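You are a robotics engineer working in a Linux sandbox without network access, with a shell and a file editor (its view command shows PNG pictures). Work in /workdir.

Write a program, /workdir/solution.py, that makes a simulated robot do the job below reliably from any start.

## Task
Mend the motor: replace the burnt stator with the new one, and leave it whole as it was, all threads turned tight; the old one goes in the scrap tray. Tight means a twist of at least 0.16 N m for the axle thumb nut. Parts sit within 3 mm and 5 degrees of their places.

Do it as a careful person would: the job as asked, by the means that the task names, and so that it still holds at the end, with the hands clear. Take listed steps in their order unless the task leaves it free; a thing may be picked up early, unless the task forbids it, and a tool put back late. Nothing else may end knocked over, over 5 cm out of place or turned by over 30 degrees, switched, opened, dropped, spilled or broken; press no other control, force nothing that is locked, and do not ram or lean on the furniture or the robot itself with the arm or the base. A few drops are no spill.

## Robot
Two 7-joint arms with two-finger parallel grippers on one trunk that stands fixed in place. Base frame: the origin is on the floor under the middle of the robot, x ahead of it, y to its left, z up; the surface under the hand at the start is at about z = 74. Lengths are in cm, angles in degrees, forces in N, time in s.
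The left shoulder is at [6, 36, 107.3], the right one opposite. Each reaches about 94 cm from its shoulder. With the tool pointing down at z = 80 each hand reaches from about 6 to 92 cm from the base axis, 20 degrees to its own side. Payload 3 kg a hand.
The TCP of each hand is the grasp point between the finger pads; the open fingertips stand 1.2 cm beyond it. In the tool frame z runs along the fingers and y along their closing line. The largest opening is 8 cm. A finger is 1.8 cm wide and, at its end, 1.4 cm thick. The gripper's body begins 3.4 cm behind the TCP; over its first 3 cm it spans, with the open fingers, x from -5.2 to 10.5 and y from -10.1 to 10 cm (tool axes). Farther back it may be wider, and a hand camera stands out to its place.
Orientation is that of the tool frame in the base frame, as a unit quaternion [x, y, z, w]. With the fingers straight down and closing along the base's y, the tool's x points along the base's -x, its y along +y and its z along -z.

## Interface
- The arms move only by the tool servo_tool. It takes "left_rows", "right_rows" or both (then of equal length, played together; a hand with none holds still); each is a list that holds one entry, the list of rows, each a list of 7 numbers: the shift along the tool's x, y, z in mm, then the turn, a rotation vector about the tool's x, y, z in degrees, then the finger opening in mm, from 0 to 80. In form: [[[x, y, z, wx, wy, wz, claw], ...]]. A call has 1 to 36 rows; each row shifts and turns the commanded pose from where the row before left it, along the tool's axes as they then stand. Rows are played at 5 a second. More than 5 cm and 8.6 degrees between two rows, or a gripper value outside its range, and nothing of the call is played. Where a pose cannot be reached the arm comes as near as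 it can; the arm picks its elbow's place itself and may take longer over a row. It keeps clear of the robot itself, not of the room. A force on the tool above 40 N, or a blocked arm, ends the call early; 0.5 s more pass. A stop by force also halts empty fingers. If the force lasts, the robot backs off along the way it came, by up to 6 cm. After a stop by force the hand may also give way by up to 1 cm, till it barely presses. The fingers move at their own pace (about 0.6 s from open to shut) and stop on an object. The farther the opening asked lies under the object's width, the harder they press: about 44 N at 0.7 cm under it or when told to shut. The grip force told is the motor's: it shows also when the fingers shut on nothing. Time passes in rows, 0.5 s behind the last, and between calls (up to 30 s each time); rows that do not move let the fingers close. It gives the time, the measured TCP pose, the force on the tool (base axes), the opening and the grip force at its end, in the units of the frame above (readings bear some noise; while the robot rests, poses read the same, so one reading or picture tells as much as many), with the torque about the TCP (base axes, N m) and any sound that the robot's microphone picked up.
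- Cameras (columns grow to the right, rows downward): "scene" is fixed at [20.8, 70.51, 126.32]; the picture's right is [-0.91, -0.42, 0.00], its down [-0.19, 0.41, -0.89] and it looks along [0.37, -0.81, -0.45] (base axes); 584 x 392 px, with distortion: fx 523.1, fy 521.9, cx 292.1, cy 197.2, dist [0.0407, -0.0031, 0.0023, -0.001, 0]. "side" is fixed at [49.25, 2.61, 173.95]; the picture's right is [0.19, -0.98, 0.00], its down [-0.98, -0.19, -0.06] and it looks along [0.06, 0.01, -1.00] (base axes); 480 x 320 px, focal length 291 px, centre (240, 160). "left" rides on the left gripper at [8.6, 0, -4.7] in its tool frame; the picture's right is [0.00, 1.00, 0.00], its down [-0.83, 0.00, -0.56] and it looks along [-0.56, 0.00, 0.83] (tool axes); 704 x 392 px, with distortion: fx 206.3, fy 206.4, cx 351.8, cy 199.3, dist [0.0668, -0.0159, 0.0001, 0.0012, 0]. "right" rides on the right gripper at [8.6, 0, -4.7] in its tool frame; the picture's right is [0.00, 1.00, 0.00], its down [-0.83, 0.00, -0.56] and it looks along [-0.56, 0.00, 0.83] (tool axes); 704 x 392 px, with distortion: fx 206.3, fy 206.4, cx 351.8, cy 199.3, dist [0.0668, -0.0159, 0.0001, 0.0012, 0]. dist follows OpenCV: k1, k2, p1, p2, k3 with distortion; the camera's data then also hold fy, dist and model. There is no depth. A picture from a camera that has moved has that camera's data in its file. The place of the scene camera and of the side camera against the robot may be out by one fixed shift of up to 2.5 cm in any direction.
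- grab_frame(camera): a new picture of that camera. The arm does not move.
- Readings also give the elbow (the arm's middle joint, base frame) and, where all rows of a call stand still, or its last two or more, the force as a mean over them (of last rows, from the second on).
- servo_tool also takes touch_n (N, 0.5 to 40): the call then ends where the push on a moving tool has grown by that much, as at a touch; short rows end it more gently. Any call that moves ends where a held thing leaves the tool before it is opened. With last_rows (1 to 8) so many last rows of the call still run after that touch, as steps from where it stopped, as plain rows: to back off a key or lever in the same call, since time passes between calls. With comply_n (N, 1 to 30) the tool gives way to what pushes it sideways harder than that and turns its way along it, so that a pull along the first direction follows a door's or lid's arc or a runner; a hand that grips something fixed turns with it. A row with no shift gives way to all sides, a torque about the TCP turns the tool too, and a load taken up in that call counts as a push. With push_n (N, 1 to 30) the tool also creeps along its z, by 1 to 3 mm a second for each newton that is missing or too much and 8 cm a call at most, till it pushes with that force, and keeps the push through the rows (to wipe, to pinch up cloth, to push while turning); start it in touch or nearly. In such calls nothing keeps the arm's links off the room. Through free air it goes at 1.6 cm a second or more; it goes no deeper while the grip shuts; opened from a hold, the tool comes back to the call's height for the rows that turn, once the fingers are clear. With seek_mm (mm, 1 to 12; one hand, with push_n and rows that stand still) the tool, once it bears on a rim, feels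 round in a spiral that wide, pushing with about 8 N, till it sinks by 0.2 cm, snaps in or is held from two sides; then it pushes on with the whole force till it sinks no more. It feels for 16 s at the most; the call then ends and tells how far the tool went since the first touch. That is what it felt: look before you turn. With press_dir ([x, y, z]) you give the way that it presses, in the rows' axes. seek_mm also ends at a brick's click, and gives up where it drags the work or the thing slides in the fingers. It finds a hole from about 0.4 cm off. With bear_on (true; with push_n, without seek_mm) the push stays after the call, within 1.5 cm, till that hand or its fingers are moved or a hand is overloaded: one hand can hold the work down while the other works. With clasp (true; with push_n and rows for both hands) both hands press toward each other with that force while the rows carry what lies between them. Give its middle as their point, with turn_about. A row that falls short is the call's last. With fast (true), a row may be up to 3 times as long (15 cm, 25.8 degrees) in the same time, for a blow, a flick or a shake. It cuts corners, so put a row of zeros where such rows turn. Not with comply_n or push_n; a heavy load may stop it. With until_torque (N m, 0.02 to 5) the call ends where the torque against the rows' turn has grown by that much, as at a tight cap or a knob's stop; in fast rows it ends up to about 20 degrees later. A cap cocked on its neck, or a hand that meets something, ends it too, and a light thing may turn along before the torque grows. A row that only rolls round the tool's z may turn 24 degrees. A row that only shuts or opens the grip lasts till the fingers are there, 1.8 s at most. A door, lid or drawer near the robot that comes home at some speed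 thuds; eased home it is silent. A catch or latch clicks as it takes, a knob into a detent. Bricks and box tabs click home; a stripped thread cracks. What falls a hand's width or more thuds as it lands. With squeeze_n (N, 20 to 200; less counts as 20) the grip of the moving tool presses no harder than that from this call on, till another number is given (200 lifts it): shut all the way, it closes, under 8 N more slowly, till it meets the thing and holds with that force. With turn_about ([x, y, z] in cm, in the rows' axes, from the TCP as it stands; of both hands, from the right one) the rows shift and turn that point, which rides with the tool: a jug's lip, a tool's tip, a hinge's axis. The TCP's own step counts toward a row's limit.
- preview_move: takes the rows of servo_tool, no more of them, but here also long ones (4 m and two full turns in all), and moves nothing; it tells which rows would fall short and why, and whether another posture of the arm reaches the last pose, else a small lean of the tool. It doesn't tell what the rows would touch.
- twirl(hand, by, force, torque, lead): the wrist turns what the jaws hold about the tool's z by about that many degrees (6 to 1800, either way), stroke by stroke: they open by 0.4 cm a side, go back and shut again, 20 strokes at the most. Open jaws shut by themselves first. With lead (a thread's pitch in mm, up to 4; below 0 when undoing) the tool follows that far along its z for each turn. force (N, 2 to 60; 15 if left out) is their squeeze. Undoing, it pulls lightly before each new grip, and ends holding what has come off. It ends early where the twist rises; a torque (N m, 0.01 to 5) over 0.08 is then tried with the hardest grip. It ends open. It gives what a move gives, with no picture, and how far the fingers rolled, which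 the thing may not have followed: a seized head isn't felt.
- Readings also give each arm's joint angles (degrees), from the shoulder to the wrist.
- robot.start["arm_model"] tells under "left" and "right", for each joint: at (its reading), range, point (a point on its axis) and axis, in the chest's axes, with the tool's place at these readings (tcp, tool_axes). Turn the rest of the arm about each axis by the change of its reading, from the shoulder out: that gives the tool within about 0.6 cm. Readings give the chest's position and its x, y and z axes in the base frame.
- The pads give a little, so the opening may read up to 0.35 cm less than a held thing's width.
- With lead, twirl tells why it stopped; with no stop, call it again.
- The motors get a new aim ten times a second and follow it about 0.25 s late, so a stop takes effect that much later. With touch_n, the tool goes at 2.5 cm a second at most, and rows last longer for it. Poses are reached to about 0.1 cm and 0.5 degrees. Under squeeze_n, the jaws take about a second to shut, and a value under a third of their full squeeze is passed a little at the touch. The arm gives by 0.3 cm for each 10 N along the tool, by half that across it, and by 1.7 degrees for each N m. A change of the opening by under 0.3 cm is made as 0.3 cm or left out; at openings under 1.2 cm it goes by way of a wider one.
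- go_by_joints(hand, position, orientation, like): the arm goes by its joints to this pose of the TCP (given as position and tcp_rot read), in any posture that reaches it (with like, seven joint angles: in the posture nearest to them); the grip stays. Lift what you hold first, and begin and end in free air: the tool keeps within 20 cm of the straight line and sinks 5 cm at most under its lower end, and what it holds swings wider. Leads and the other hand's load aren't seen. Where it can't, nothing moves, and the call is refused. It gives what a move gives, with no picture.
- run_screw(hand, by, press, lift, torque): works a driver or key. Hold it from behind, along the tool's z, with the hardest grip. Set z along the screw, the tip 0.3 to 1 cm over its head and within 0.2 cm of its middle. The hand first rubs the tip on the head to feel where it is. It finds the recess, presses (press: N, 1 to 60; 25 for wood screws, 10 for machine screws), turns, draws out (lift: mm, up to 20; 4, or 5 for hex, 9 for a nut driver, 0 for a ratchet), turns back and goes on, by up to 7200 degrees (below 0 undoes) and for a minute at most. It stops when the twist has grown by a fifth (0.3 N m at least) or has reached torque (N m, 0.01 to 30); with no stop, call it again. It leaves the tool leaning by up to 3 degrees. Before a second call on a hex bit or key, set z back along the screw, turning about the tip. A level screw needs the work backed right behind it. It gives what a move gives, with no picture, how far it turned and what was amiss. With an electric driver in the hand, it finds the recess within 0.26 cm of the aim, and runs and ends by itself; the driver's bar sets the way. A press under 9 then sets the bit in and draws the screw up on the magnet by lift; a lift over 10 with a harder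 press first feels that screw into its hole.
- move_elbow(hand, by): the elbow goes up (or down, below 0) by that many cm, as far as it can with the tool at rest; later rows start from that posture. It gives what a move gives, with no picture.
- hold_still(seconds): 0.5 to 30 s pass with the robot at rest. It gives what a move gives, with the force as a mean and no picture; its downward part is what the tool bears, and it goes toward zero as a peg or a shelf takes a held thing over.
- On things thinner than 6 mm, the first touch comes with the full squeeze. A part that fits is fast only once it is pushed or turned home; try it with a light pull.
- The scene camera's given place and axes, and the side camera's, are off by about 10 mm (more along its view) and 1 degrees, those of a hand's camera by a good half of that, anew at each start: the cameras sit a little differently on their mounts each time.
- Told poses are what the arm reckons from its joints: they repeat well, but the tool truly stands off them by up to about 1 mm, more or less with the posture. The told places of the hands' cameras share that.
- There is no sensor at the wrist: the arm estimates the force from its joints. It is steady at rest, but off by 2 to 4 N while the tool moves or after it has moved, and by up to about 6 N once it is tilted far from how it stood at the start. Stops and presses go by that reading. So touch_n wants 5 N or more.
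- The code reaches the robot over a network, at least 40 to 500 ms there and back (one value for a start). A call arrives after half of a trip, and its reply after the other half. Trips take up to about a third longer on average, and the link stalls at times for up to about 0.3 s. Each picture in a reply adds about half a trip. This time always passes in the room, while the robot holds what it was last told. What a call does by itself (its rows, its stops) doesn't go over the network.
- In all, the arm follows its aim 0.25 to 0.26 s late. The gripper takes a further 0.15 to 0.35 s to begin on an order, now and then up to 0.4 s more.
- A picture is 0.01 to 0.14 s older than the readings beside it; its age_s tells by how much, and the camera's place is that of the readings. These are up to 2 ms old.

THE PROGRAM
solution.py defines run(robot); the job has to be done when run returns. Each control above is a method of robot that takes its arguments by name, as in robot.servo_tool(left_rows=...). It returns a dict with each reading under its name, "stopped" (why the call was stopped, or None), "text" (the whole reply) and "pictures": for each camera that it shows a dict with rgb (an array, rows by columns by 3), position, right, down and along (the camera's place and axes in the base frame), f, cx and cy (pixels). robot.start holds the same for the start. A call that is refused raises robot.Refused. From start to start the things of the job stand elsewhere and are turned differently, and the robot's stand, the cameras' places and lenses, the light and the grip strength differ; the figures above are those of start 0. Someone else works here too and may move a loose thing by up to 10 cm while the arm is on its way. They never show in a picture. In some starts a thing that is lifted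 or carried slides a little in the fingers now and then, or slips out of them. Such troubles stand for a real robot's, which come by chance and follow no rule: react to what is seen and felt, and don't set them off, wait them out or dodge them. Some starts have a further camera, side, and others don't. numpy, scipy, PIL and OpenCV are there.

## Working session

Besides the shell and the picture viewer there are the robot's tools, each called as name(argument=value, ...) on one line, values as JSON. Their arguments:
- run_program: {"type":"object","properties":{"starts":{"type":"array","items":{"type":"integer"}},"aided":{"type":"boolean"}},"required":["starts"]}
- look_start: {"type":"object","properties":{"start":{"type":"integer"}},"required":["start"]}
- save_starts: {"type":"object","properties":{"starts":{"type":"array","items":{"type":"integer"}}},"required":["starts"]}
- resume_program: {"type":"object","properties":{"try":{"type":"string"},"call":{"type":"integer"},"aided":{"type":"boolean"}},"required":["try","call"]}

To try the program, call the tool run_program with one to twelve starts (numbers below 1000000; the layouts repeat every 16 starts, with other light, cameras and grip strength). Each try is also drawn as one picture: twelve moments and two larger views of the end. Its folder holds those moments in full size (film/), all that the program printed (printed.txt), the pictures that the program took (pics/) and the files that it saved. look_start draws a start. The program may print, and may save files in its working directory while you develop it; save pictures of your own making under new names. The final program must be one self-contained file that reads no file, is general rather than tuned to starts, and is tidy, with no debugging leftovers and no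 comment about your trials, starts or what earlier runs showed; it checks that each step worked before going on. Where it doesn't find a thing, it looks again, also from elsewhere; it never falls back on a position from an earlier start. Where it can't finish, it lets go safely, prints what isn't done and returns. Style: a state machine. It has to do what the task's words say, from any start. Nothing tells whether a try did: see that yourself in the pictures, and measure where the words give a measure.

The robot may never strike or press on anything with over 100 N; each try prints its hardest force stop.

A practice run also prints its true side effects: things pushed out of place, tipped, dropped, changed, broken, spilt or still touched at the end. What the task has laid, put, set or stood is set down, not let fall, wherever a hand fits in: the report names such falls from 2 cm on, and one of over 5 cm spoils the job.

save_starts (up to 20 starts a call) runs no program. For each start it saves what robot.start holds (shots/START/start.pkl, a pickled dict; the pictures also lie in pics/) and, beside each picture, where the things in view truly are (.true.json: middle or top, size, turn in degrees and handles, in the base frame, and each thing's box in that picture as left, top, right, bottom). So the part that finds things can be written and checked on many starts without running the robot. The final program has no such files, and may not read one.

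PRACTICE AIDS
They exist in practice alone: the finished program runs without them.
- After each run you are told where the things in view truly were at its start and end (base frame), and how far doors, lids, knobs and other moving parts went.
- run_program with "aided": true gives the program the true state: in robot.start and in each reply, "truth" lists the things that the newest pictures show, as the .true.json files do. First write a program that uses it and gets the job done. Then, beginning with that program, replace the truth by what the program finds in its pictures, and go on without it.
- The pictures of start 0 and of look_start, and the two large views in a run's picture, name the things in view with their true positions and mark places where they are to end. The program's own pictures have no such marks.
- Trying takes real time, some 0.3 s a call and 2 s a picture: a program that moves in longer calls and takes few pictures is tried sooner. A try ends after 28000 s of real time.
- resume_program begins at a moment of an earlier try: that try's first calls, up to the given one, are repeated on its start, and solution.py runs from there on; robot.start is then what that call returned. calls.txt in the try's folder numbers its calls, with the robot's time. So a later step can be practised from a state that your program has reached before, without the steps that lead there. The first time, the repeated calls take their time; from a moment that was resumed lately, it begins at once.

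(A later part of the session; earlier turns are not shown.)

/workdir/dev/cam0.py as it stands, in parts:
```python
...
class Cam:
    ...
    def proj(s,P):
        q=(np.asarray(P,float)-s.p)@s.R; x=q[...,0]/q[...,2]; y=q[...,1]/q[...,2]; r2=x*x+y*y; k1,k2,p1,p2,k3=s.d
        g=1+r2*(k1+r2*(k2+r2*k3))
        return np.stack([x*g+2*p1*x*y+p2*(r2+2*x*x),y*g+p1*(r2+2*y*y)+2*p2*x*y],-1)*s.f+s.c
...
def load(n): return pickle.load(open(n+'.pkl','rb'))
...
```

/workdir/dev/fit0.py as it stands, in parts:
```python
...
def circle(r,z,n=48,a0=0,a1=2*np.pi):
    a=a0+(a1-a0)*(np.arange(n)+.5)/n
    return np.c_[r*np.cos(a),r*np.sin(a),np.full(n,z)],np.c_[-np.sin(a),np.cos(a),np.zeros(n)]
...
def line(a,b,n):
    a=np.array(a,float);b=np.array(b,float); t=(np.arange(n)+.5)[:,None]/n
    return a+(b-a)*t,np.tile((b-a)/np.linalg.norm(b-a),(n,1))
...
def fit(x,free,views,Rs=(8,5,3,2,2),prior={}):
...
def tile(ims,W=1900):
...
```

View /workdir/tmp/a.png

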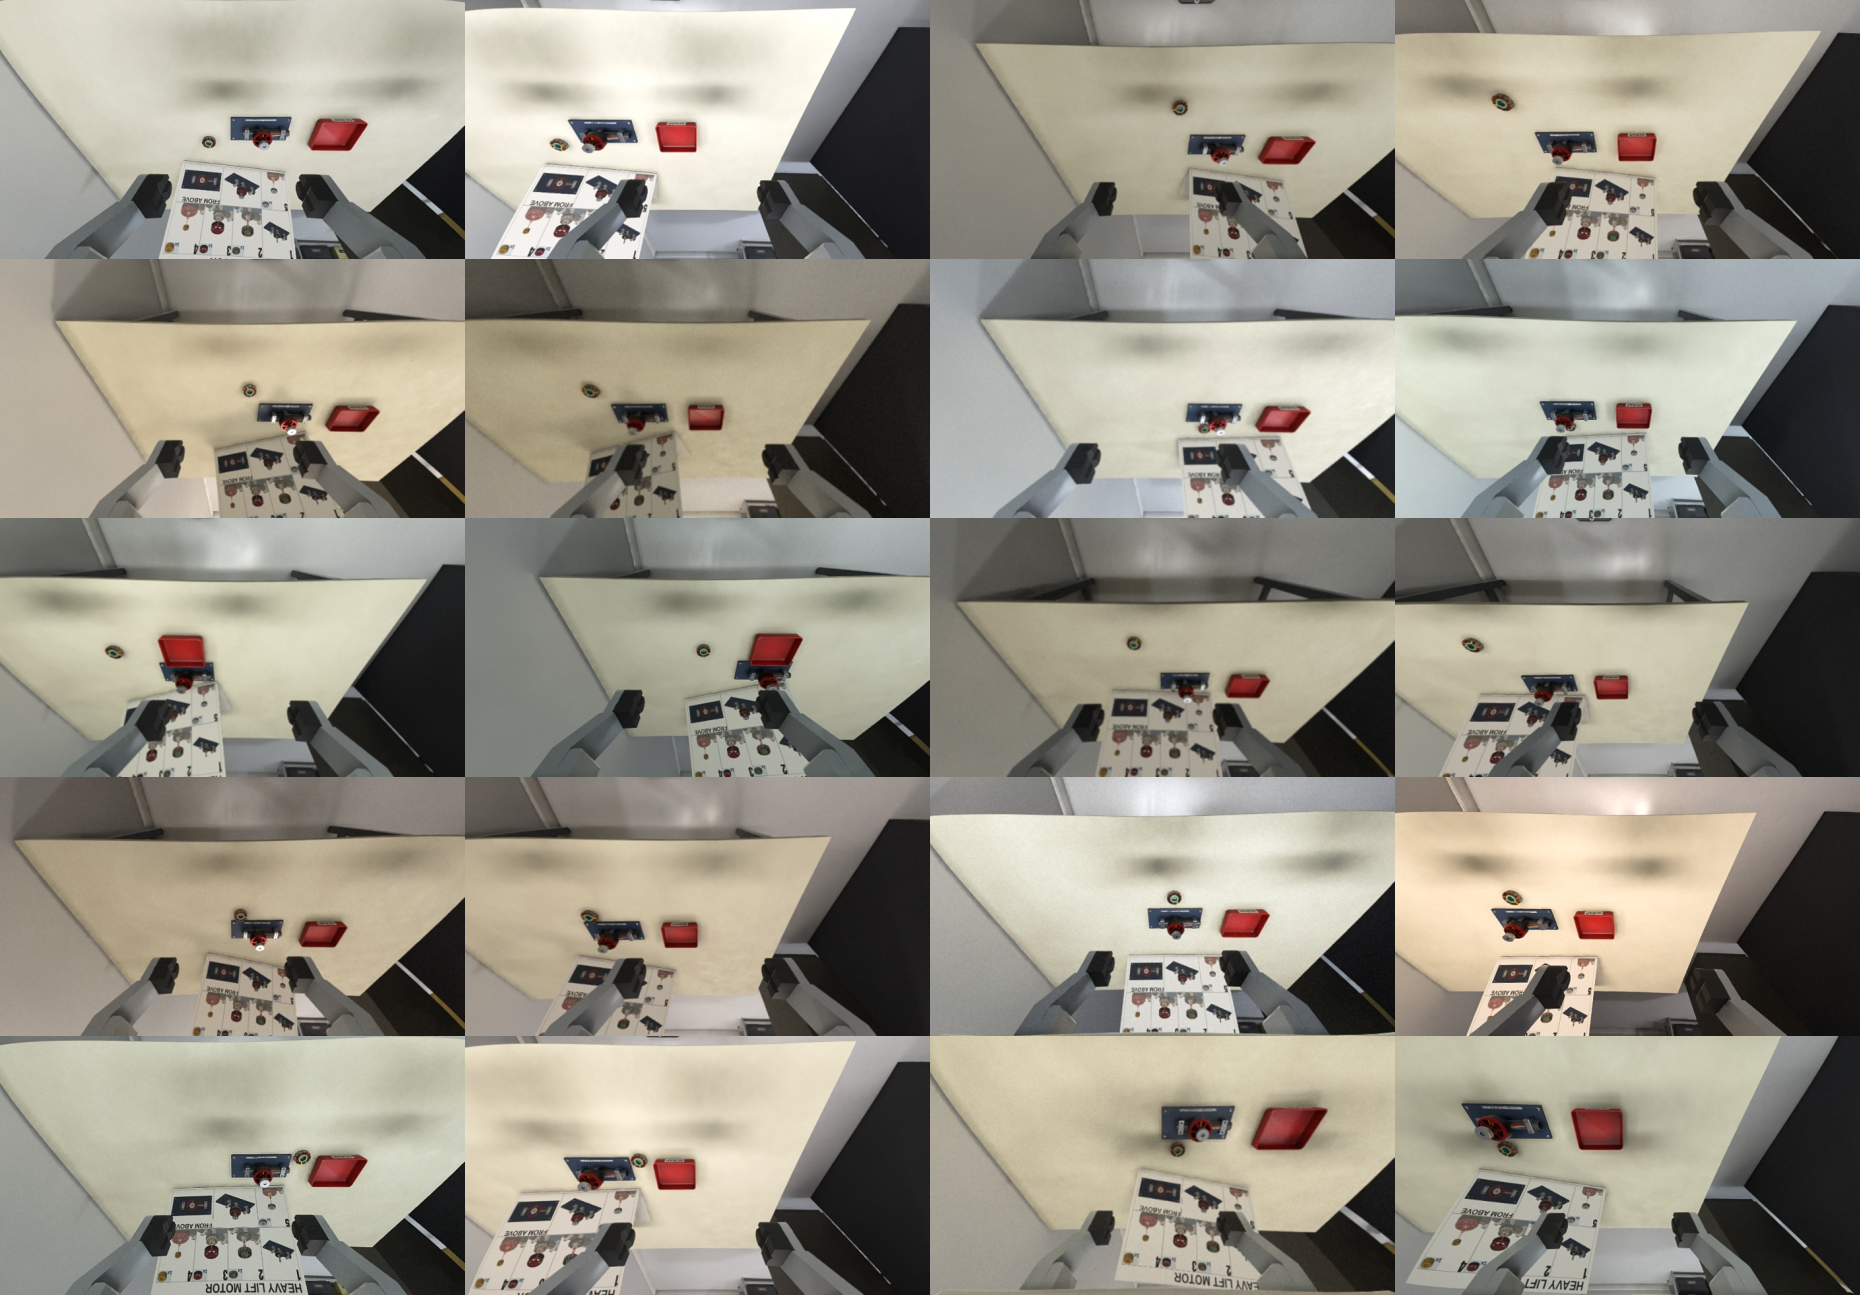

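```bash
mkdir -p /workdir/src && cd /workdir && cat > dev/c1.py <<'E'
# colour samples of known surfaces, table-normalised
import sys; sys.path.insert(0,'/workdir/dev')
exec(open('dev/g1.py').read().split("V=[")[0])
X=pickle.load(open('tmp/x1.pkl','rb'))
m0=model
def plate(x,cam): return m0(x,cam)[:4]
def nonut(x,cam): g=m0(x,cam); return g[:12]+g[14:]
cams=['tx','ty','tz','rx','ry','rz']; out={}
for s in [3,5,7,8,10,12,14,18,20,25]:
    D=[load('runs/008_start%d/c%d'%(s,k)) for k in range(4)]
    c=[o for d in D for o in d['truth'] if o['name']=='axle thumb nut'][0]['centre']
    x=dict(X); x.update(x=c[0],y=c[1],yaw=0,ox=0,oy=0,**{k:0 for k in cams})
    C=[Cam(d['pic']) for d in D]; pr=dict(rx=.02,ry=.02,rz=.02)
    x,M,q=fit(x,cams[:3],[(k,plate) for k in C],Rs=(20,12,8),prior=pr)
    x,M,q=fit(x,['x','y','yaw']+cams,[(k,nonut) for k in C],Rs=(6,4,3),prior=pr)
    x,M,q=fit(x,['x','y','yaw']+cams,[(k,m0) for k in C],Rs=(3,2,1.5),prior=pr)
    print(s,np.round([x['x']-c[0],x['y']-c[1],x['yaw']],3),np.round([x[k] for k in cams],3),round(q['med'],3),round(q['inl'],2))
    out[s]=x
pickle.dump(out,open('tmp/cal008.pkl','wb'))
am=pickle.load(open('shots/0/start.pkl','rb'))['arm_model']
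for h in am: print(h,am[h])
E
python3 dev/c1.py
```

```text
3 [ 0.118 -0.078 -0.001] [-0.244 -0.204  0.369 -0.011  0.004 -0.003] 0.275 0.27
5 [-0.067  0.005  0.006] [-0.375 -0.556 -1.474  0.007  0.006 -0.004] 0.199 0.79
7 [-0.051 -0.015 -0.057] [-0.003 -0.133 -0.361  0.003 -0.031  0.043] 0.212 0.78
8 [ 0.044 -0.085 -0.013] [ 0.406 -0.137  0.289 -0.001 -0.011  0.006] 0.222 0.75
10 [-0.011 -0.053  0.014] [ 0.053  0.043  0.297  0.008  0.008 -0.017] 0.225 0.66
12 [0.097 0.075 0.035] [-0.016 -0.537 -0.213 -0.003  0.019 -0.029] 0.259 0.72
14 [-0.049  0.077 -0.036] [ 0.39  -0.193 -0.579 -0.006 -0.02   0.037] 0.191 0.78
18 [ 0.064 -0.028  0.033] [-0.58   0.218 -0.56  -0.005  0.016 -0.023] 0.196 0.76
20 [-0.046  0.014  0.019] [-0.185  0.19   0.435 -0.003  0.006 -0.011] 0.15 0.8
25 [-0.039  0.114 -0.046] [ 0.147  0.054 -0.937  0.001 -0.026  0.036] 0.228 0.76
left {'at': [12.38, -11.69, 6.41, 130.86, 1.48, 60.76, 17.94], 'range': [[-164.0, 164.0], [-99.0, 99.0], [-164.0, 164.0], [6.0, 174.0], [-164.0, 164.0], [-33.0, 179.0], [-209.0, 119.0]], 'point': [[6.0, 36.0, 0.0], [6.0, 36.0, 0.0], [-0.25, 37.37, 30.94], [7.39, 34.75, 32.61], [43.04, 22.99, 21.05], [43.04, 22.99, 21.05], [51.41, 20.28, 10.35]], 'axis': [[0.0, 0.0, -1.0], [0.2144, 0.9768, 0.0], [0.1979, -0.0434, -0.9793], [0.3199, 0.9472, 0.0226], [-0.8302, 0.2687, 0.4884], [0.3079, 0.9514, 0.0], [-0.0001, 0.0, 1.0]], 'slides': [False, False, False, False, False, False, False], 'tcp': [51.41, 20.28, 0.35], 'tool_axes': [[-1.0, 0.0, -0.0001], [0.0, 1.0, 0.0], [0.0001, 0.0, -1.0]]}
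right {'at': [14.73, 3.61, 4.77, 110.8, -0.31, 65.6, 19.61], 'range': [[-164.0, 164.0], [-99.0, 99.0], [-164.0, 164.0], [6.0, 174.0], [-164.0, 164.0], [-33.0, 179.0], [-209.0, 119.0]], 'point': [[6.0, -36.0, 0.0], [6.0, -36.0, 0.0], [7.92, -35.49, 31.54], [15.68, -32.74, 31.02], [51.85, -19.9, 22.67], [51.85, -19.9, 22.67], [60.14, -16.94, 11.97]], 'axis': [[0.0, 0.0, 1.0], [-0.2543, 0.9671, 0.0], [0.0609, 0.016, 0.998], [-0.3337, 0.9427, 0.0052], [0.8578, 0.306, -0.413], [-0.3358, 0.9419, 0.0004], [0.0, 0.0004, -1.0]], 'slides': [False, False, False, False, False, False, False], 'tcp': [60.14, -16.93, 1.97], 'tool_axes': [[-1.0, -0.0002, 0.0], [-0.0002, 1.0, 0.0004], [0.0, 0.0004, -1.0]]}
```

```bash
cd /workdir && cat > dev/c2.py <<'E'
import sys; sys.path.insert(0,'/workdir/dev')
from fit0 import *
def table(rgb):
    a=rgb[20:235:4,120:584:4].reshape(-1,3).astype(float); l=a.sum(1); return np.median(a[l>=np.median(l)],0)
ims=[]
def crop(f,box,k):
    rgb=load(f)['pic']['rgb']; t=table(rgb); n=np.clip(rgb/t*200,0,255).astype(np.uint8)
    return cv2.resize(n[box[1]:box[3],box[0]:box[2],::-1],None,fx=k,fy=k,interpolation=cv2.INTER_CUBIC)
for s in (3,7,18): ims.append(crop('runs/008_start%d/g0'%s,(270,200,440,350),3.6))
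for s in (3,7,18): ims.append(crop('runs/008_start%d/s0'%s,(305,125,400,215),6))
ims.append(crop('runs/005_start0/bell_held2',(270,220,440,380),3.6))
ims.append(crop('runs/005_start0/collar_held2',(310,265,395,345),7))
ims.append(crop('runs/005_start0/nut_held2',(300,255,405,355),5.7))
cv2.imwrite('tmp/a.png',tile(ims))
E
python3 dev/c2.py
```

```text
(no output)
```

View /workdir/tmp/a.png

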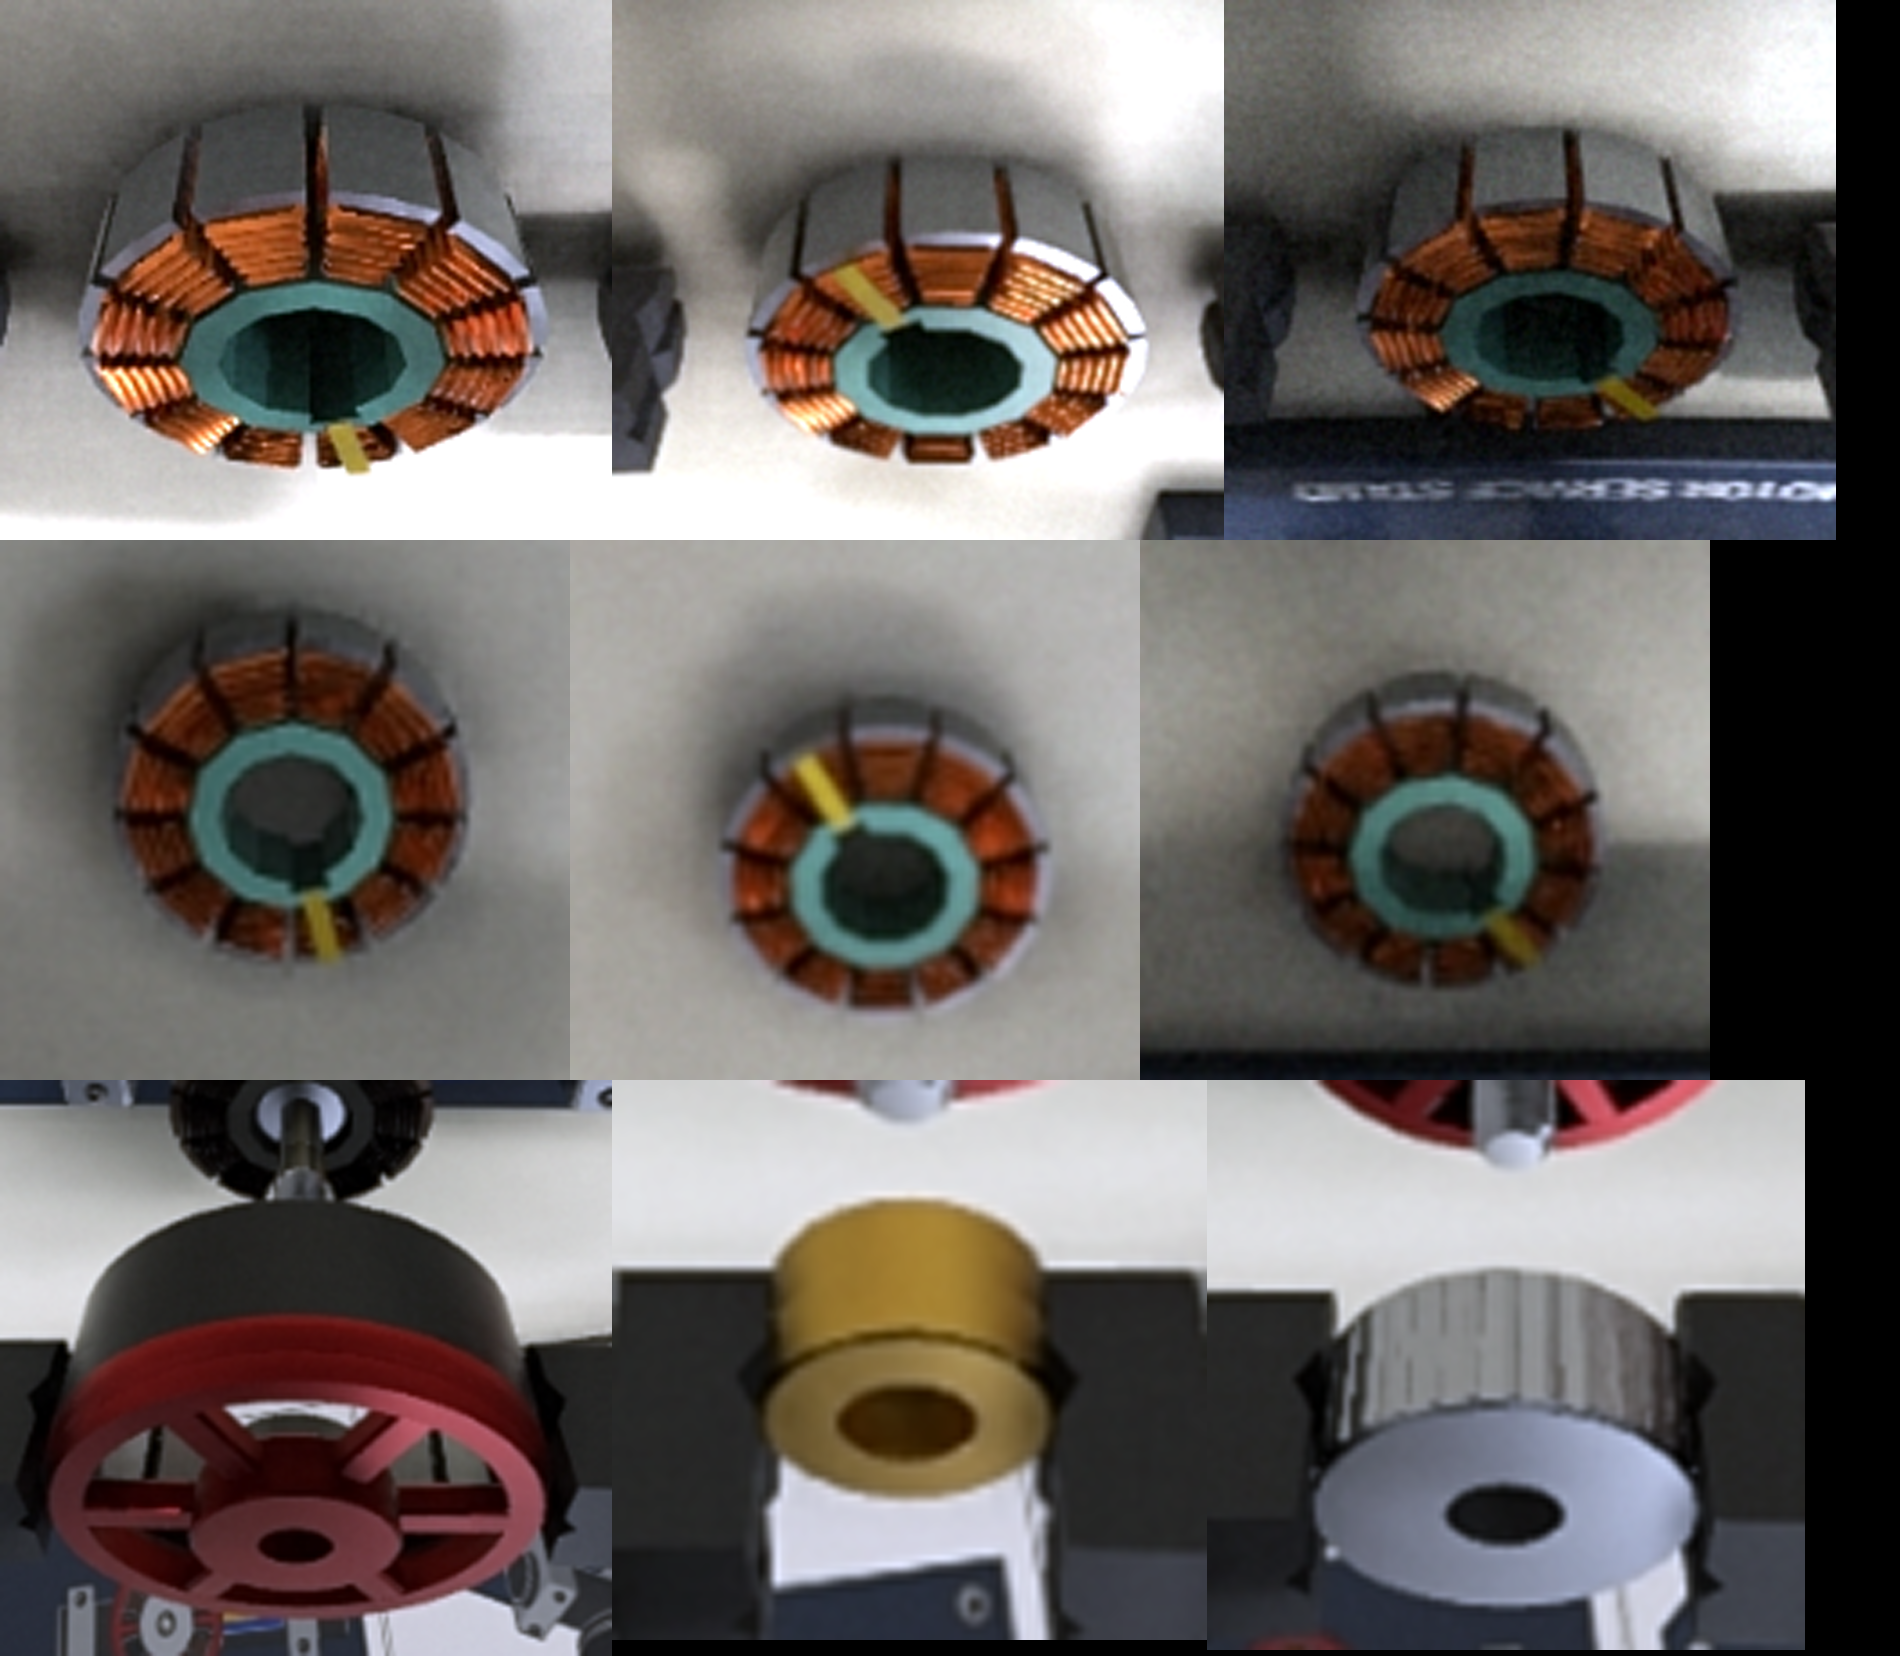

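```bash
cd /workdir && cat > dev/c3.py <<'E'
import sys; sys.path.insert(0,'/workdir/dev')
from fit0 import *
CAL=pickle.load(open('tmp/cal008.pkl','rb')); CAL[0]=pickle.load(open('tmp/x1.pkl','rb'))
cams=['tx','ty','tz','rx','ry','rz']
def table(rgb):
    a=rgb[20:235:4,120:584:4].reshape(-1,3).astype(float); l=a.sum(1); return np.median(a[l>=np.median(l)],0)
def cam(f,s):
    d=load(f); c=Cam(d['pic'],np.array([CAL[s][k] for k in cams])); c.n=c.rgb/table(c.rgb); c.T={o['name']:o for o in d['truth'] if 'centre' in o}; return c
def samp(c,P):
    uv=np.round(c.proj(P)).astype(int); v=c.n[uv[:,1],uv[:,0]]+.04
    f=np.c_[np.log(v[:,0]/v[:,1]),np.log(v[:,2]/v[:,1]),v.mean(1)-.04]
    return ' '.join('%5.2f/%5.2f/%5.2f'%tuple(np.percentile(f[:,k],[15,50,85])) +' |' for k in range(3))
def ring(c,r,z): return circle(r,z,40)[0]+[c[0],c[1],0]
if __name__=='__main__':
  R={}
  for s in [5,7,8,10,12,14,18,20,25]:
    c=cam('runs/008_start%d/c0'%s,s); m=c.T['axle thumb nut']['centre']; t=c.T['scrap tray']['centre']
    R.setdefault('plate',[]).append(samp(c,line([m[0]-2.5,m[1]-8.5,74.7],[m[0]+3,m[1]-7.5,74.7],20)[0]))
    R.setdefault('tray',[]).append(samp(c,ring(t,2,74.4)))
    R.setdefault('nut',[]).append(samp(c,ring(m,.9,83.2)))
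    R.setdefault('bell',[]).append(samp(c,ring(m,2.6,80.5)))
    if s in (7,10,18,20,25):
      for n in ('s0','g0'):
        c=cam('runs/008_start%d/%s'%(s,n),s); m=c.T['new stator']['centre']
        R.setdefault('teal',[]).append(samp(c,ring(m,1.07,75.4)))
        R.setdefault('copper',[]).append(samp(c,ring(m,1.7,75.35)))
        R.setdefault('table',[]).append(samp(c,ring([m[0]-5,m[1]],2,74)))
  for k in R: print(k); print('\n'.join(R[k][:7]))
  for f,n,r,z in [('005_start0/collar_t1','brass collar',.65,74.9),('005_start0/nut_t1','axle thumb nut',.9,75.3),('005_start0/bell_t1','motor bell',2.6,75.8),('004_start0/st_tray','burnt stator',1.7,75.4)]:
    c=cam('runs/'+f,0); print(n,samp(c,ring(c.T[n]['centre'],r,z)))
E
python3 dev/c3.py
```

```text
plate
-0.15/-0.14/-0.11 |  0.24/ 0.26/ 0.29 |  0.25/ 0.26/ 0.28 |
-0.15/-0.13/-0.11 |  0.26/ 0.28/ 0.30 |  0.23/ 0.24/ 0.25 |
-0.22/-0.19/-0.15 |  0.26/ 0.29/ 0.31 |  0.24/ 0.26/ 0.28 |
-0.17/-0.15/-0.13 |  0.25/ 0.27/ 0.29 |  0.28/ 0.30/ 0.30 |
-0.17/-0.13/-0.10 |  0.25/ 0.29/ 0.33 |  0.24/ 0.24/ 0.26 |
-0.17/-0.14/-0.13 |  0.27/ 0.30/ 0.32 |  0.26/ 0.28/ 0.30 |
-0.15/-0.13/-0.11 |  0.23/ 0.26/ 0.28 |  0.27/ 0.30/ 0.32 |
tray
 0.71/ 0.80/ 0.90 |  0.08/ 0.10/ 0.12 |  0.53/ 0.56/ 0.60 |
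 0.58/ 0.65/ 0.75 |  0.14/ 0.15/ 0.17 |  0.52/ 0.57/ 0.63 |
 0.43/ 0.53/ 0.61 |  0.13/ 0.13/ 0.15 |  0.63/ 0.69/ 0.76 |
 0.46/ 0.52/ 0.67 |  0.09/ 0.10/ 0.10 |  0.56/ 0.63/ 0.65 |
 0.59/ 0.64/ 0.75 |  0.11/ 0.13/ 0.15 |  0.61/ 0.63/ 0.69 |
 0.63/ 0.73/ 0.82 |  0.14/ 0.16/ 0.18 |  0.53/ 0.57/ 0.64 |
 0.82/ 0.87/ 0.94 |  0.09/ 0.12/ 0.15 |  0.51/ 0.53/ 0.55 |
nut
-0.03/-0.02/-0.01 |  0.11/ 0.12/ 0.12 |  0.56/ 0.58/ 0.63 |
-0.03/-0.02/-0.02 |  0.11/ 0.12/ 0.13 |  0.69/ 0.73/ 0.77 |
-0.07/-0.06/-0.05 |  0.12/ 0.13/ 0.14 |  0.56/ 0.59/ 0.63 |
-0.04/-0.04/-0.03 |  0.12/ 0.13/ 0.13 |  0.46/ 0.47/ 0.48 |
-0.05/-0.04/-0.03 |  0.11/ 0.13/ 0.15 |  0.49/ 0.55/ 0.58 |
-0.05/-0.04/-0.03 |  0.12/ 0.13/ 0.15 |  0.61/ 0.65/ 0.68 |
-0.04/-0.03/-0.02 |  0.09/ 0.10/ 0.12 |  0.40/ 0.43/ 0.45 |
bell
 0.18/ 1.30/ 1.53 | -0.09/-0.02/ 0.07 |  0.16/ 0.20/ 0.40 |
 0.38/ 1.24/ 1.48 | -0.07/-0.01/ 0.08 |  0.17/ 0.21/ 0.37 |
 0.10/ 1.14/ 1.36 | -0.01/ 0.05/ 0.13 |  0.16/ 0.24/ 0.49 |
 0.19/ 1.14/ 1.47 | -0.04/ 0.02/ 0.10 |  0.15/ 0.16/ 0.31 |
 0.05/ 1.07/ 1.34 | -0.09/-0.00/ 0.11 |  0.16/ 0.19/ 0.44 |
 0.38/ 1.22/ 1.56 | -0.11/ 0.02/ 0.10 |  0.16/ 0.21/ 0.29 |
 0.47/ 1.22/ 1.40 | -0.06/-0.00/ 0.08 |  0.14/ 0.18/ 0.24 |
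teal
-0.37/-0.35/-0.31 | -0.02/-0.01/-0.00 |  0.56/ 0.64/ 0.68 |
-0.30/-0.21/-0.15 |  0.00/ 0.02/ 0.04 |  0.68/ 0.93/ 1.04 |
-0.35/ 0.00/ 0.66 | -0.59/-0.15/-0.03 |  0.15/ 0.22/ 0.33 |
-0.47/-0.01/ 0.55 | -0.15/-0.01/ 0.00 |  0.12/ 0.47/ 0.90 |
-0.42/-0.40/-0.38 | -0.07/-0.05/-0.04 |  0.26/ 0.48/ 0.59 |
-0.48/-0.44/-0.37 | -0.07/-0.02/ 0.01 |  0.23/ 0.27/ 0.33 |
-0.40/-0.36/-0.30 | -0.02/-0.00/ 0.01 |  0.54/ 0.62/ 0.71 |
copper
 0.59/ 0.74/ 0.92 | -0.93/-0.70/-0.46 |  0.14/ 0.23/ 0.32 |
 0.36/ 0.65/ 0.81 | -1.10/-0.68/-0.29 |  0.14/ 0.35/ 0.66 |
-0.36/ 0.01/ 0.68 | -0.63/-0.01/ 0.01 |  0.19/ 0.46/ 0.66 |
-0.42/ 0.00/ 0.30 | -0.29/-0.01/ 0.01 |  0.08/ 0.74/ 1.09 |
 0.52/ 0.66/ 0.78 | -0.84/-0.55/-0.37 |  0.09/ 0.14/ 0.18 |
 0.49/ 0.66/ 0.79 | -0.86/-0.55/-0.19 |  0.12/ 0.20/ 0.28 |
 0.56/ 0.80/ 1.01 | -0.92/-0.68/-0.34 |  0.09/ 0.19/ 0.32 |
table
-0.00/ 0.01/ 0.01 | -0.03/-0.02/-0.01 |  0.67/ 0.84/ 0.88 |
-0.00/ 0.01/ 0.02 | -0.03/-0.01/ 0.00 |  0.77/ 0.83/ 0.98 |
-0.01/-0.00/ 0.01 | -0.02/-0.02/-0.01 |  0.59/ 0.71/ 0.80 |
-0.02/ 0.00/ 0.01 | -0.02/-0.01/ 0.00 |  0.60/ 0.77/ 0.94 |
-0.00/ 0.01/ 0.02 | -0.06/-0.05/-0.04 |  0.51/ 0.62/ 0.70 |
-0.02/-0.00/ 0.02 | -0.03/-0.01/ 0.00 |  0.59/ 0.70/ 1.03 |
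-0.01/ 0.00/ 0.01 | -0.01/-0.00/ 0.01 |  0.74/ 0.88/ 0.90 |
brass collar  0.17/ 0.19/ 0.20 | -0.69/-0.64/-0.58 |  0.41/ 0.49/ 0.60 |
axle thumb nut -0.06/-0.05/-0.05 |  0.15/ 0.15/ 0.16 |  0.64/ 0.78/ 0.99 |
motor bell  0.84/ 1.28/ 1.50 | -0.03/ 0.03/ 0.14 |  0.20/ 0.22/ 0.74 |
burnt stator -0.03/ 0.11/ 0.22 | -0.18/-0.01/ 0.03 |  0.01/ 0.03/ 0.19 |
```

```bash
cd /workdir && cat dev/g3.py && python3 dev/g3.py && python3 -c "
import cv2; a=cv2.imread('tmp/a.png'); print(a.shape)"
```

```text
from fit0 import *
x=pickle.load(open('tmp/x1.pkl','rb')); corr=np.array([x[k] for k in('tx','ty','tz','rx','ry','rz')])
C={n:Cam(load('runs/002_start0/'+n)['pic'],corr) for n in ['leaf1','leaf2','leaf3','a0','m1']}
def un(u,v): return [703-(u+.5)/1.4+.5,391-(v+.5)/1.4+.5]
def tri(obs):
    A=np.zeros((3,3));b=np.zeros(3)
    for n,uv in obs:
        r=C[n].ray([uv])[0]; r/=np.linalg.norm(r); Q=np.eye(3)-np.outer(r,r); A+=Q;b+=Q@C[n].p
    return np.linalg.solve(A,b)
R=Rot.from_euler('z',-74,degrees=True).as_matrix(); o=np.array([91.5,8.4,74])
for name,obs in dict(bl=[('leaf1',un(272,414)),('leaf2',un(1076-986,417))],br=[('leaf1',un(686,318)),('leaf2',un(1547-986,318)),('leaf3',un(566,790-549))],tr=[('leaf1',un(680,29)),('leaf2',un(1523-986,29))]).items():
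    P=tri(obs); print(name,P.round(2),((P-o)@R).round(2))
ims=[]
for n in ['leaf1','leaf2']:
  for sl in (60,):
    u,v=np.meshgrid(np.arange(-23,23,.05),np.arange(32,-2,-.05)); s=np.radians(sl)
    P=np.stack([u,-9.65+v*np.cos(s),v*np.sin(s)],-1)@R.T+o; uv=C[n].proj(P).astype(np.float32)
    ims.append(grid(cv2.remap(C[n].rgb,uv[...,0],uv[...,1],cv2.INTER_CUBIC),20)[:,:,::-1])
cv2.imwrite('tmp/a.png',np.hstack(ims))
bl [77.19 26.33 74.1 ] [-21.18  -8.81   0.1 ]
br [ 87.89 -14.33  74.22] [20.85 -9.74  0.22]
tr [101.89 -10.57 100.38] [21.1   4.76 26.38]
(680, 1840, 3)
```

View /workdir/tmp/a.png

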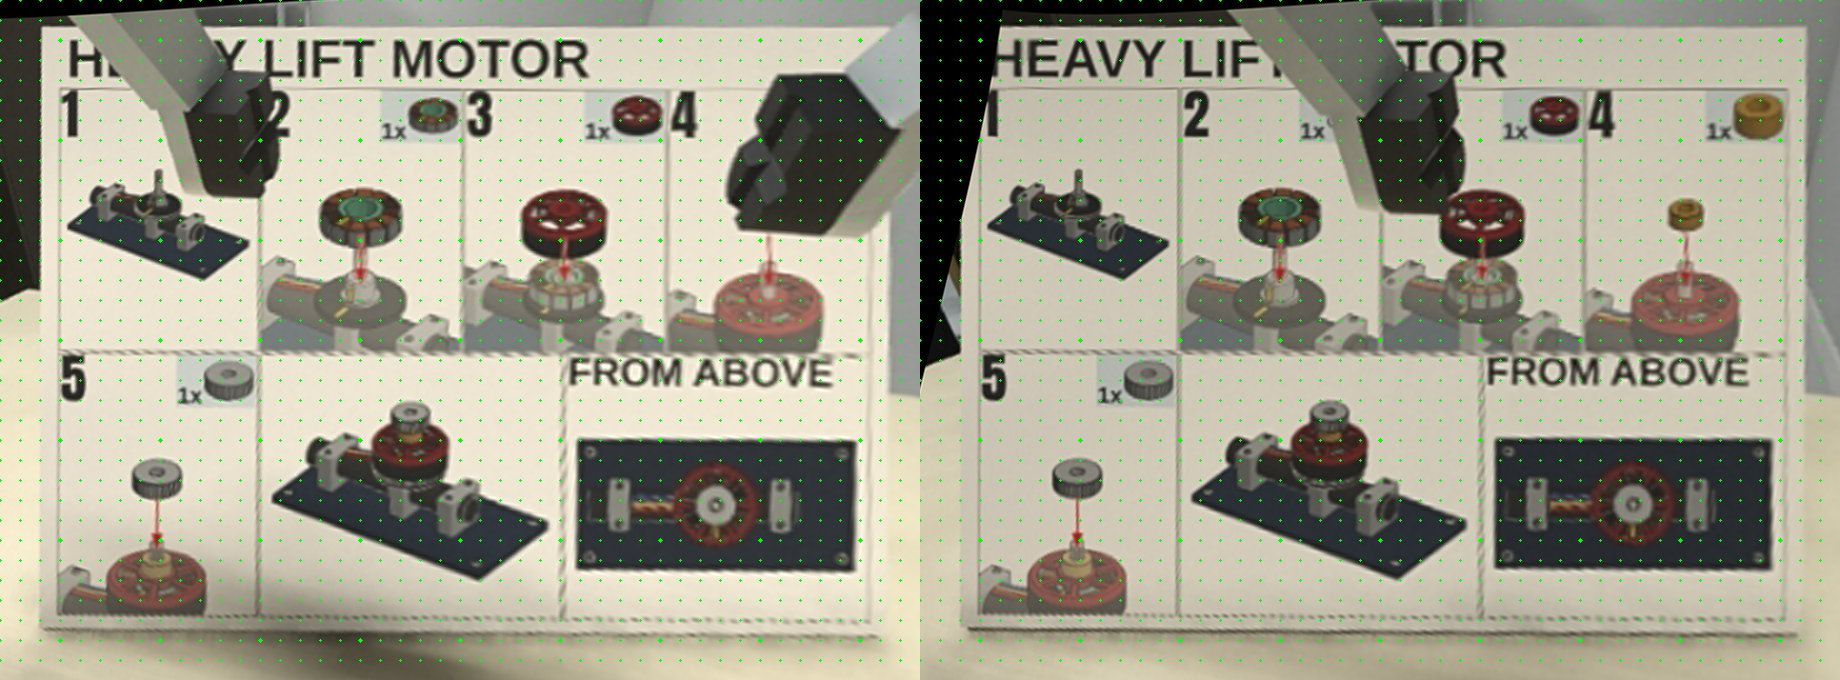

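```bash
cd /workdir && cat > dev/g4.py <<'E'
from fit0 import *
x=pickle.load(open('tmp/x1.pkl','rb')); corr=np.array([x[k] for k in('tx','ty','tz','rx','ry','rz')])
C={n:Cam(load('runs/002_start0/'+n)['pic'],corr) for n in ['leaf1','leaf2']}
R=Rot.from_euler('z',np.arctan2(.2545,.967)).as_matrix(); o=np.array([82.54,6.0,74.1]); s=np.radians(61.2)
y,v=np.meshgrid(21-np.arange(420)/10-.05,25.5-np.arange(255)/10-.05)
P=np.stack([v*np.cos(s),y,v*np.sin(s)],-1)@R.T+o; L=[]
for n in C:
    uv=C[n].proj(P).astype(np.float32); l=cv2.remap(C[n].rgb,uv[...,0],uv[...,1],cv2.INTER_CUBIC).mean(2); L.append(l/np.percentile(l,75))
l=np.maximum(*L).astype(np.float32)
ink=cv2.resize((l<0.42).astype(np.float32),(28,17),interpolation=cv2.INTER_AREA); pap=cv2.resize((l>0.72).astype(np.float32),(28,17),interpolation=cv2.INTER_AREA)
near=cv2.dilate((ink>.6).astype(np.uint8),np.ones((3,5)))
for i in range(17): print('"'+''.join('#' if ink[i,j]>.6 else '.' if pap[i,j]>.6 and near[i,j] else ' ' for j in range(28))+'",')
E
python3 dev/g4.py; python3 - <<'E'
import pickle
s=pickle.load(open('/workdir/shots/0/start.pkl','rb'))
print(s.keys()); print({k:(v if k!='rgb' else v.shape) for k,v in s['pictures']['right'].items()})
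E
cat runs/009_start0/calls.txt | head -5
```

```text
"                            ",
"        .....  .....        ",
"..  ..  . # . .. #...       ",
".###  ... # . ..###..       ",
"... ## ... .. ..  ...       ",
"  ......                    ",
"                            ",
"                            ",
"                            ",
"         ... ..             ",
"        .  ## . ..         .",
"      ... ### . ..#########.",
"      ..####   ...# ## # ##.",
"      ....### ## .#########.",
"        .... ## ..######## .",
"           .................",
"                            ",
dict_keys(['stopped', 'text', 'time', 'left_position', 'left_tcp_rot', 'left_wrist_force', 'left_moment', 'left_finger_gap', 'left_grasp_force', 'left_joint angles', 'left_elbow', 'right_position', 'right_tcp_rot', 'right_wrist_force', 'right_moment', 'right_finger_gap', 'right_grasp_force', 'right_joint angles', 'right_elbow', 'chest position', 'chest axes', 'pictures', 'arm_model'])
{'position': array([ 51.6 , -16.93, 113.93]), 'right': array([6.e-04, 1.e+00, 3.e-04]), 'down': array([ 8.274e-01, -6.000e-04,  5.617e-01]), 'along': array([ 5.617e-01, -1.000e-04, -8.274e-01]), 'f': 206.3, 'cx': 351.8, 'cy': 199.3, 'fy': 206.4, 'dist': array([ 0.0668, -0.0159,  0.0001,  0.0012,  0.    ]), 'model': 'radial', 'age_s': 0.045, 'rgb': (392, 704, 3)}
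1 2.4 s servo_tool
2 3.8 s servo_tool
3 4.2 s grab_frame
4 7.5 s servo_tool
5 7.9 s grab_frame
```

```bash
cd /workdir && cat runs/00[2-8]*/printed.txt | grep -oE "(stopped in|\[')[^]]*" | sed -E 's/[0-9.]+/N/g' | cut -c1-420 | sort | uniq -c | sort -rn | head -20; grep -n -B1 -A3 -iE "short|reach" runs/004_start0/printed.txt | cut -c1-500 | head -30; sed -n 1,200p dev/e4.py | head -50
```

```text
     33 stopped in row N (right hand): the force on the tool changed by as much as was asked; the commanded pose now lies on the row's line, as far along as the tool got 
     29 ['stops so far: N, the hardest at N N'
      6 stopped in row N (right hand): the torque grew by the amount asked; the commanded pose is now the measured one 
      6 ['fingers rolled: N', 'strokes: N'
      6 ['fingers rolled: -N', 'strokes: N'
      5 ['right hand out of reach, approached as far as the arm can: row N (row N: joint N at its end (N is at the shoulder); short by N cm and N degrees)', "right joints allow a turn about the tool's z of: [N, N
      3 stopped in row N (right hand): the force on the tool passed its limit at N N (the readings are from after the stop); the commanded pose is now the measured one ['stops so far: N, the hardest at N N'
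      3 stopped in row N (right hand): the force on the tool changed by as much as was asked; the commanded pose now lies on the row's line, as far along as the tool got ['stops so far: N, the hardest at N N'
      3 ['chest axes: [[N, N, N
      2 stopped in row N (right hand): the held thing left the tool; the commanded pose is now the measured one ['heard: thud', 'stops so far: N, the hardest at N N'
      1 stopped in row N (right hand): the held thing left the tool; the commanded pose is now the measured one ['heard: thud'
      1 stopped in row N (right hand): the force on the tool changed by as much as was asked; the commanded pose now lies on the row's line, as far along as the tool got"
      1 stopped in row N (right hand): the force on the tool changed by as much as was asked; the commanded pose now lies on the row's line, as far along as the tool got ["right joints allow a turn about the tool's z of: [N, -N
      1 ['stopped', 'text', 'time', 'left_position', 'left_tcp_rot', 'left_wrist_force', 'left_moment', 'left_finger_gap', 'left_grasp_force', 'left_joint angles', 'left_elbow', 'right_position', 'right_tcp_rot', 'right_wrist_force', 'right_moment', 'right_finger_gap', 'right_grasp_force', 'right_joint angles', 'right_elbow', "right joints allow a turn about the tool's z of", 'chest position', 'chest axes', 'truth', 'picture
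      1 ['stopped', 'text', 'taken', 'truth', 'pictures'
      1 ['heard: pop'
      1 ['fingers rolled: -N', 'strokes: N', 'stopped: it has come off its thread and is still held'
      1 ['chest position: [-N, N, N
def run(robot):
    a=Arm(robot,'right',35) if 'right_position' in robot.start else None
    x,y=65.5,-1.0
    def trial(dx,dy,dyaw,ztop,zend,name):
        a.move([x,y,ztop],yawrot(0)); a.move([x+dx,y+dy,ztop],yawrot(dyaw),tail=1)
        a.move([x+dx,y+dy,zend],step=0.15,touch_n=7); a.show('trial %s'%((dx,dy,dyaw),)); 
    for dx,dy,dyaw in [(0,0,0),(0.1,0,0),(0,0.1,0),(0.2,0,0),(0,0,3),(0,0,6),(0,0,12),(0,0,25)]:
        trial(dx,dy,dyaw,81.8,79.9,'burnt')
        if dyaw in(6,12): pt(a.snap('t%d'%dyaw),['burnt'])
    trial(0,0,0,81.8,79.9,'burnt'); pt(a.snap('t'),['burnt'])
    a.grip(70); a.move([x,y,88])
    # collar off the bell
    a.move([62,-31.9,88],claw=40); a.move([62,-31.9,77.6]); a.grip(10); a.show('collar'); a.move([62,-31.9,82]); pt(a.snap('collar_held'),['collar'])
    a.move([55,-26,80]); a.move([55,-26,75.8]); a.move([55,-26,75],step=0.1,touch_n=5); a.show('put'); a.grip(40); a.move([55,-26,80]); pt(a.snap('collar_t1'),['collar'])
    a.move([62,-26,80]); pt(a.snap('collar_t2'),['collar'])
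    a.move([62,-31.9,80],claw=78); a.snap('bell_t1'); a.move([62,-31.9,75.7]); a.grip(45); a.show('bell')
    a.move([62,-31.9,86]); a.move([x,y,86]); pt(a.snap('bell_held2'),['bell'])
    for dx,dy,dyaw in [(0.3,0,0),(0.2,0,0),(0,0.2,0),(0.1,0,0)]:
        trial(dx,dy,dyaw,83.5,82.2,'bell')
    trial(0,0,0,83.5,80.1,'bell'); pt(a.snap('t'),['bell'])
    a.grip(78); a.move([x,y,88]); pt(a.snap('bell_on'),['bell'])
    a.move([55,-26,88],claw=40); a.move([55,-26,75.35]); a.grip(10); a.show('collar'); a.move([55,-26,86]); a.move([x,y,86]); pt(a.snap('collar_held2'),['collar'])
    for dx,dy,dyaw in [(0.3,0,0),(0.2,0,0),(0,0.2,0),(0.1,0,0)]:
        trial(dx,dy,dyaw,84.7,83.2,'collar')
    trial(0,0,0,84.7,82.0,'collar'); pt(a.snap('t'),['collar'])
    a.grip(40); a.move([x,y,88]); pt(a.snap('collar_on'),['collar'])
    a.move([62,-22,88],claw=50); a.move([62,-22,80]); a.snap('nut_t1'); a.move([62,-22,75.35]); a.grip(15); a.show('nut'); a.move([62,-22,86]); a.move([x,y,86]); pt(a.snap('nut_held2'),['nut'])
    a.move([x,y,84.7]); a.move(R=yawrot(110)); a.move([x,y,83.5],step=0.1,touch_n=5); a.show('nut touch'); pt(a.snap('t'),['nut'])
```

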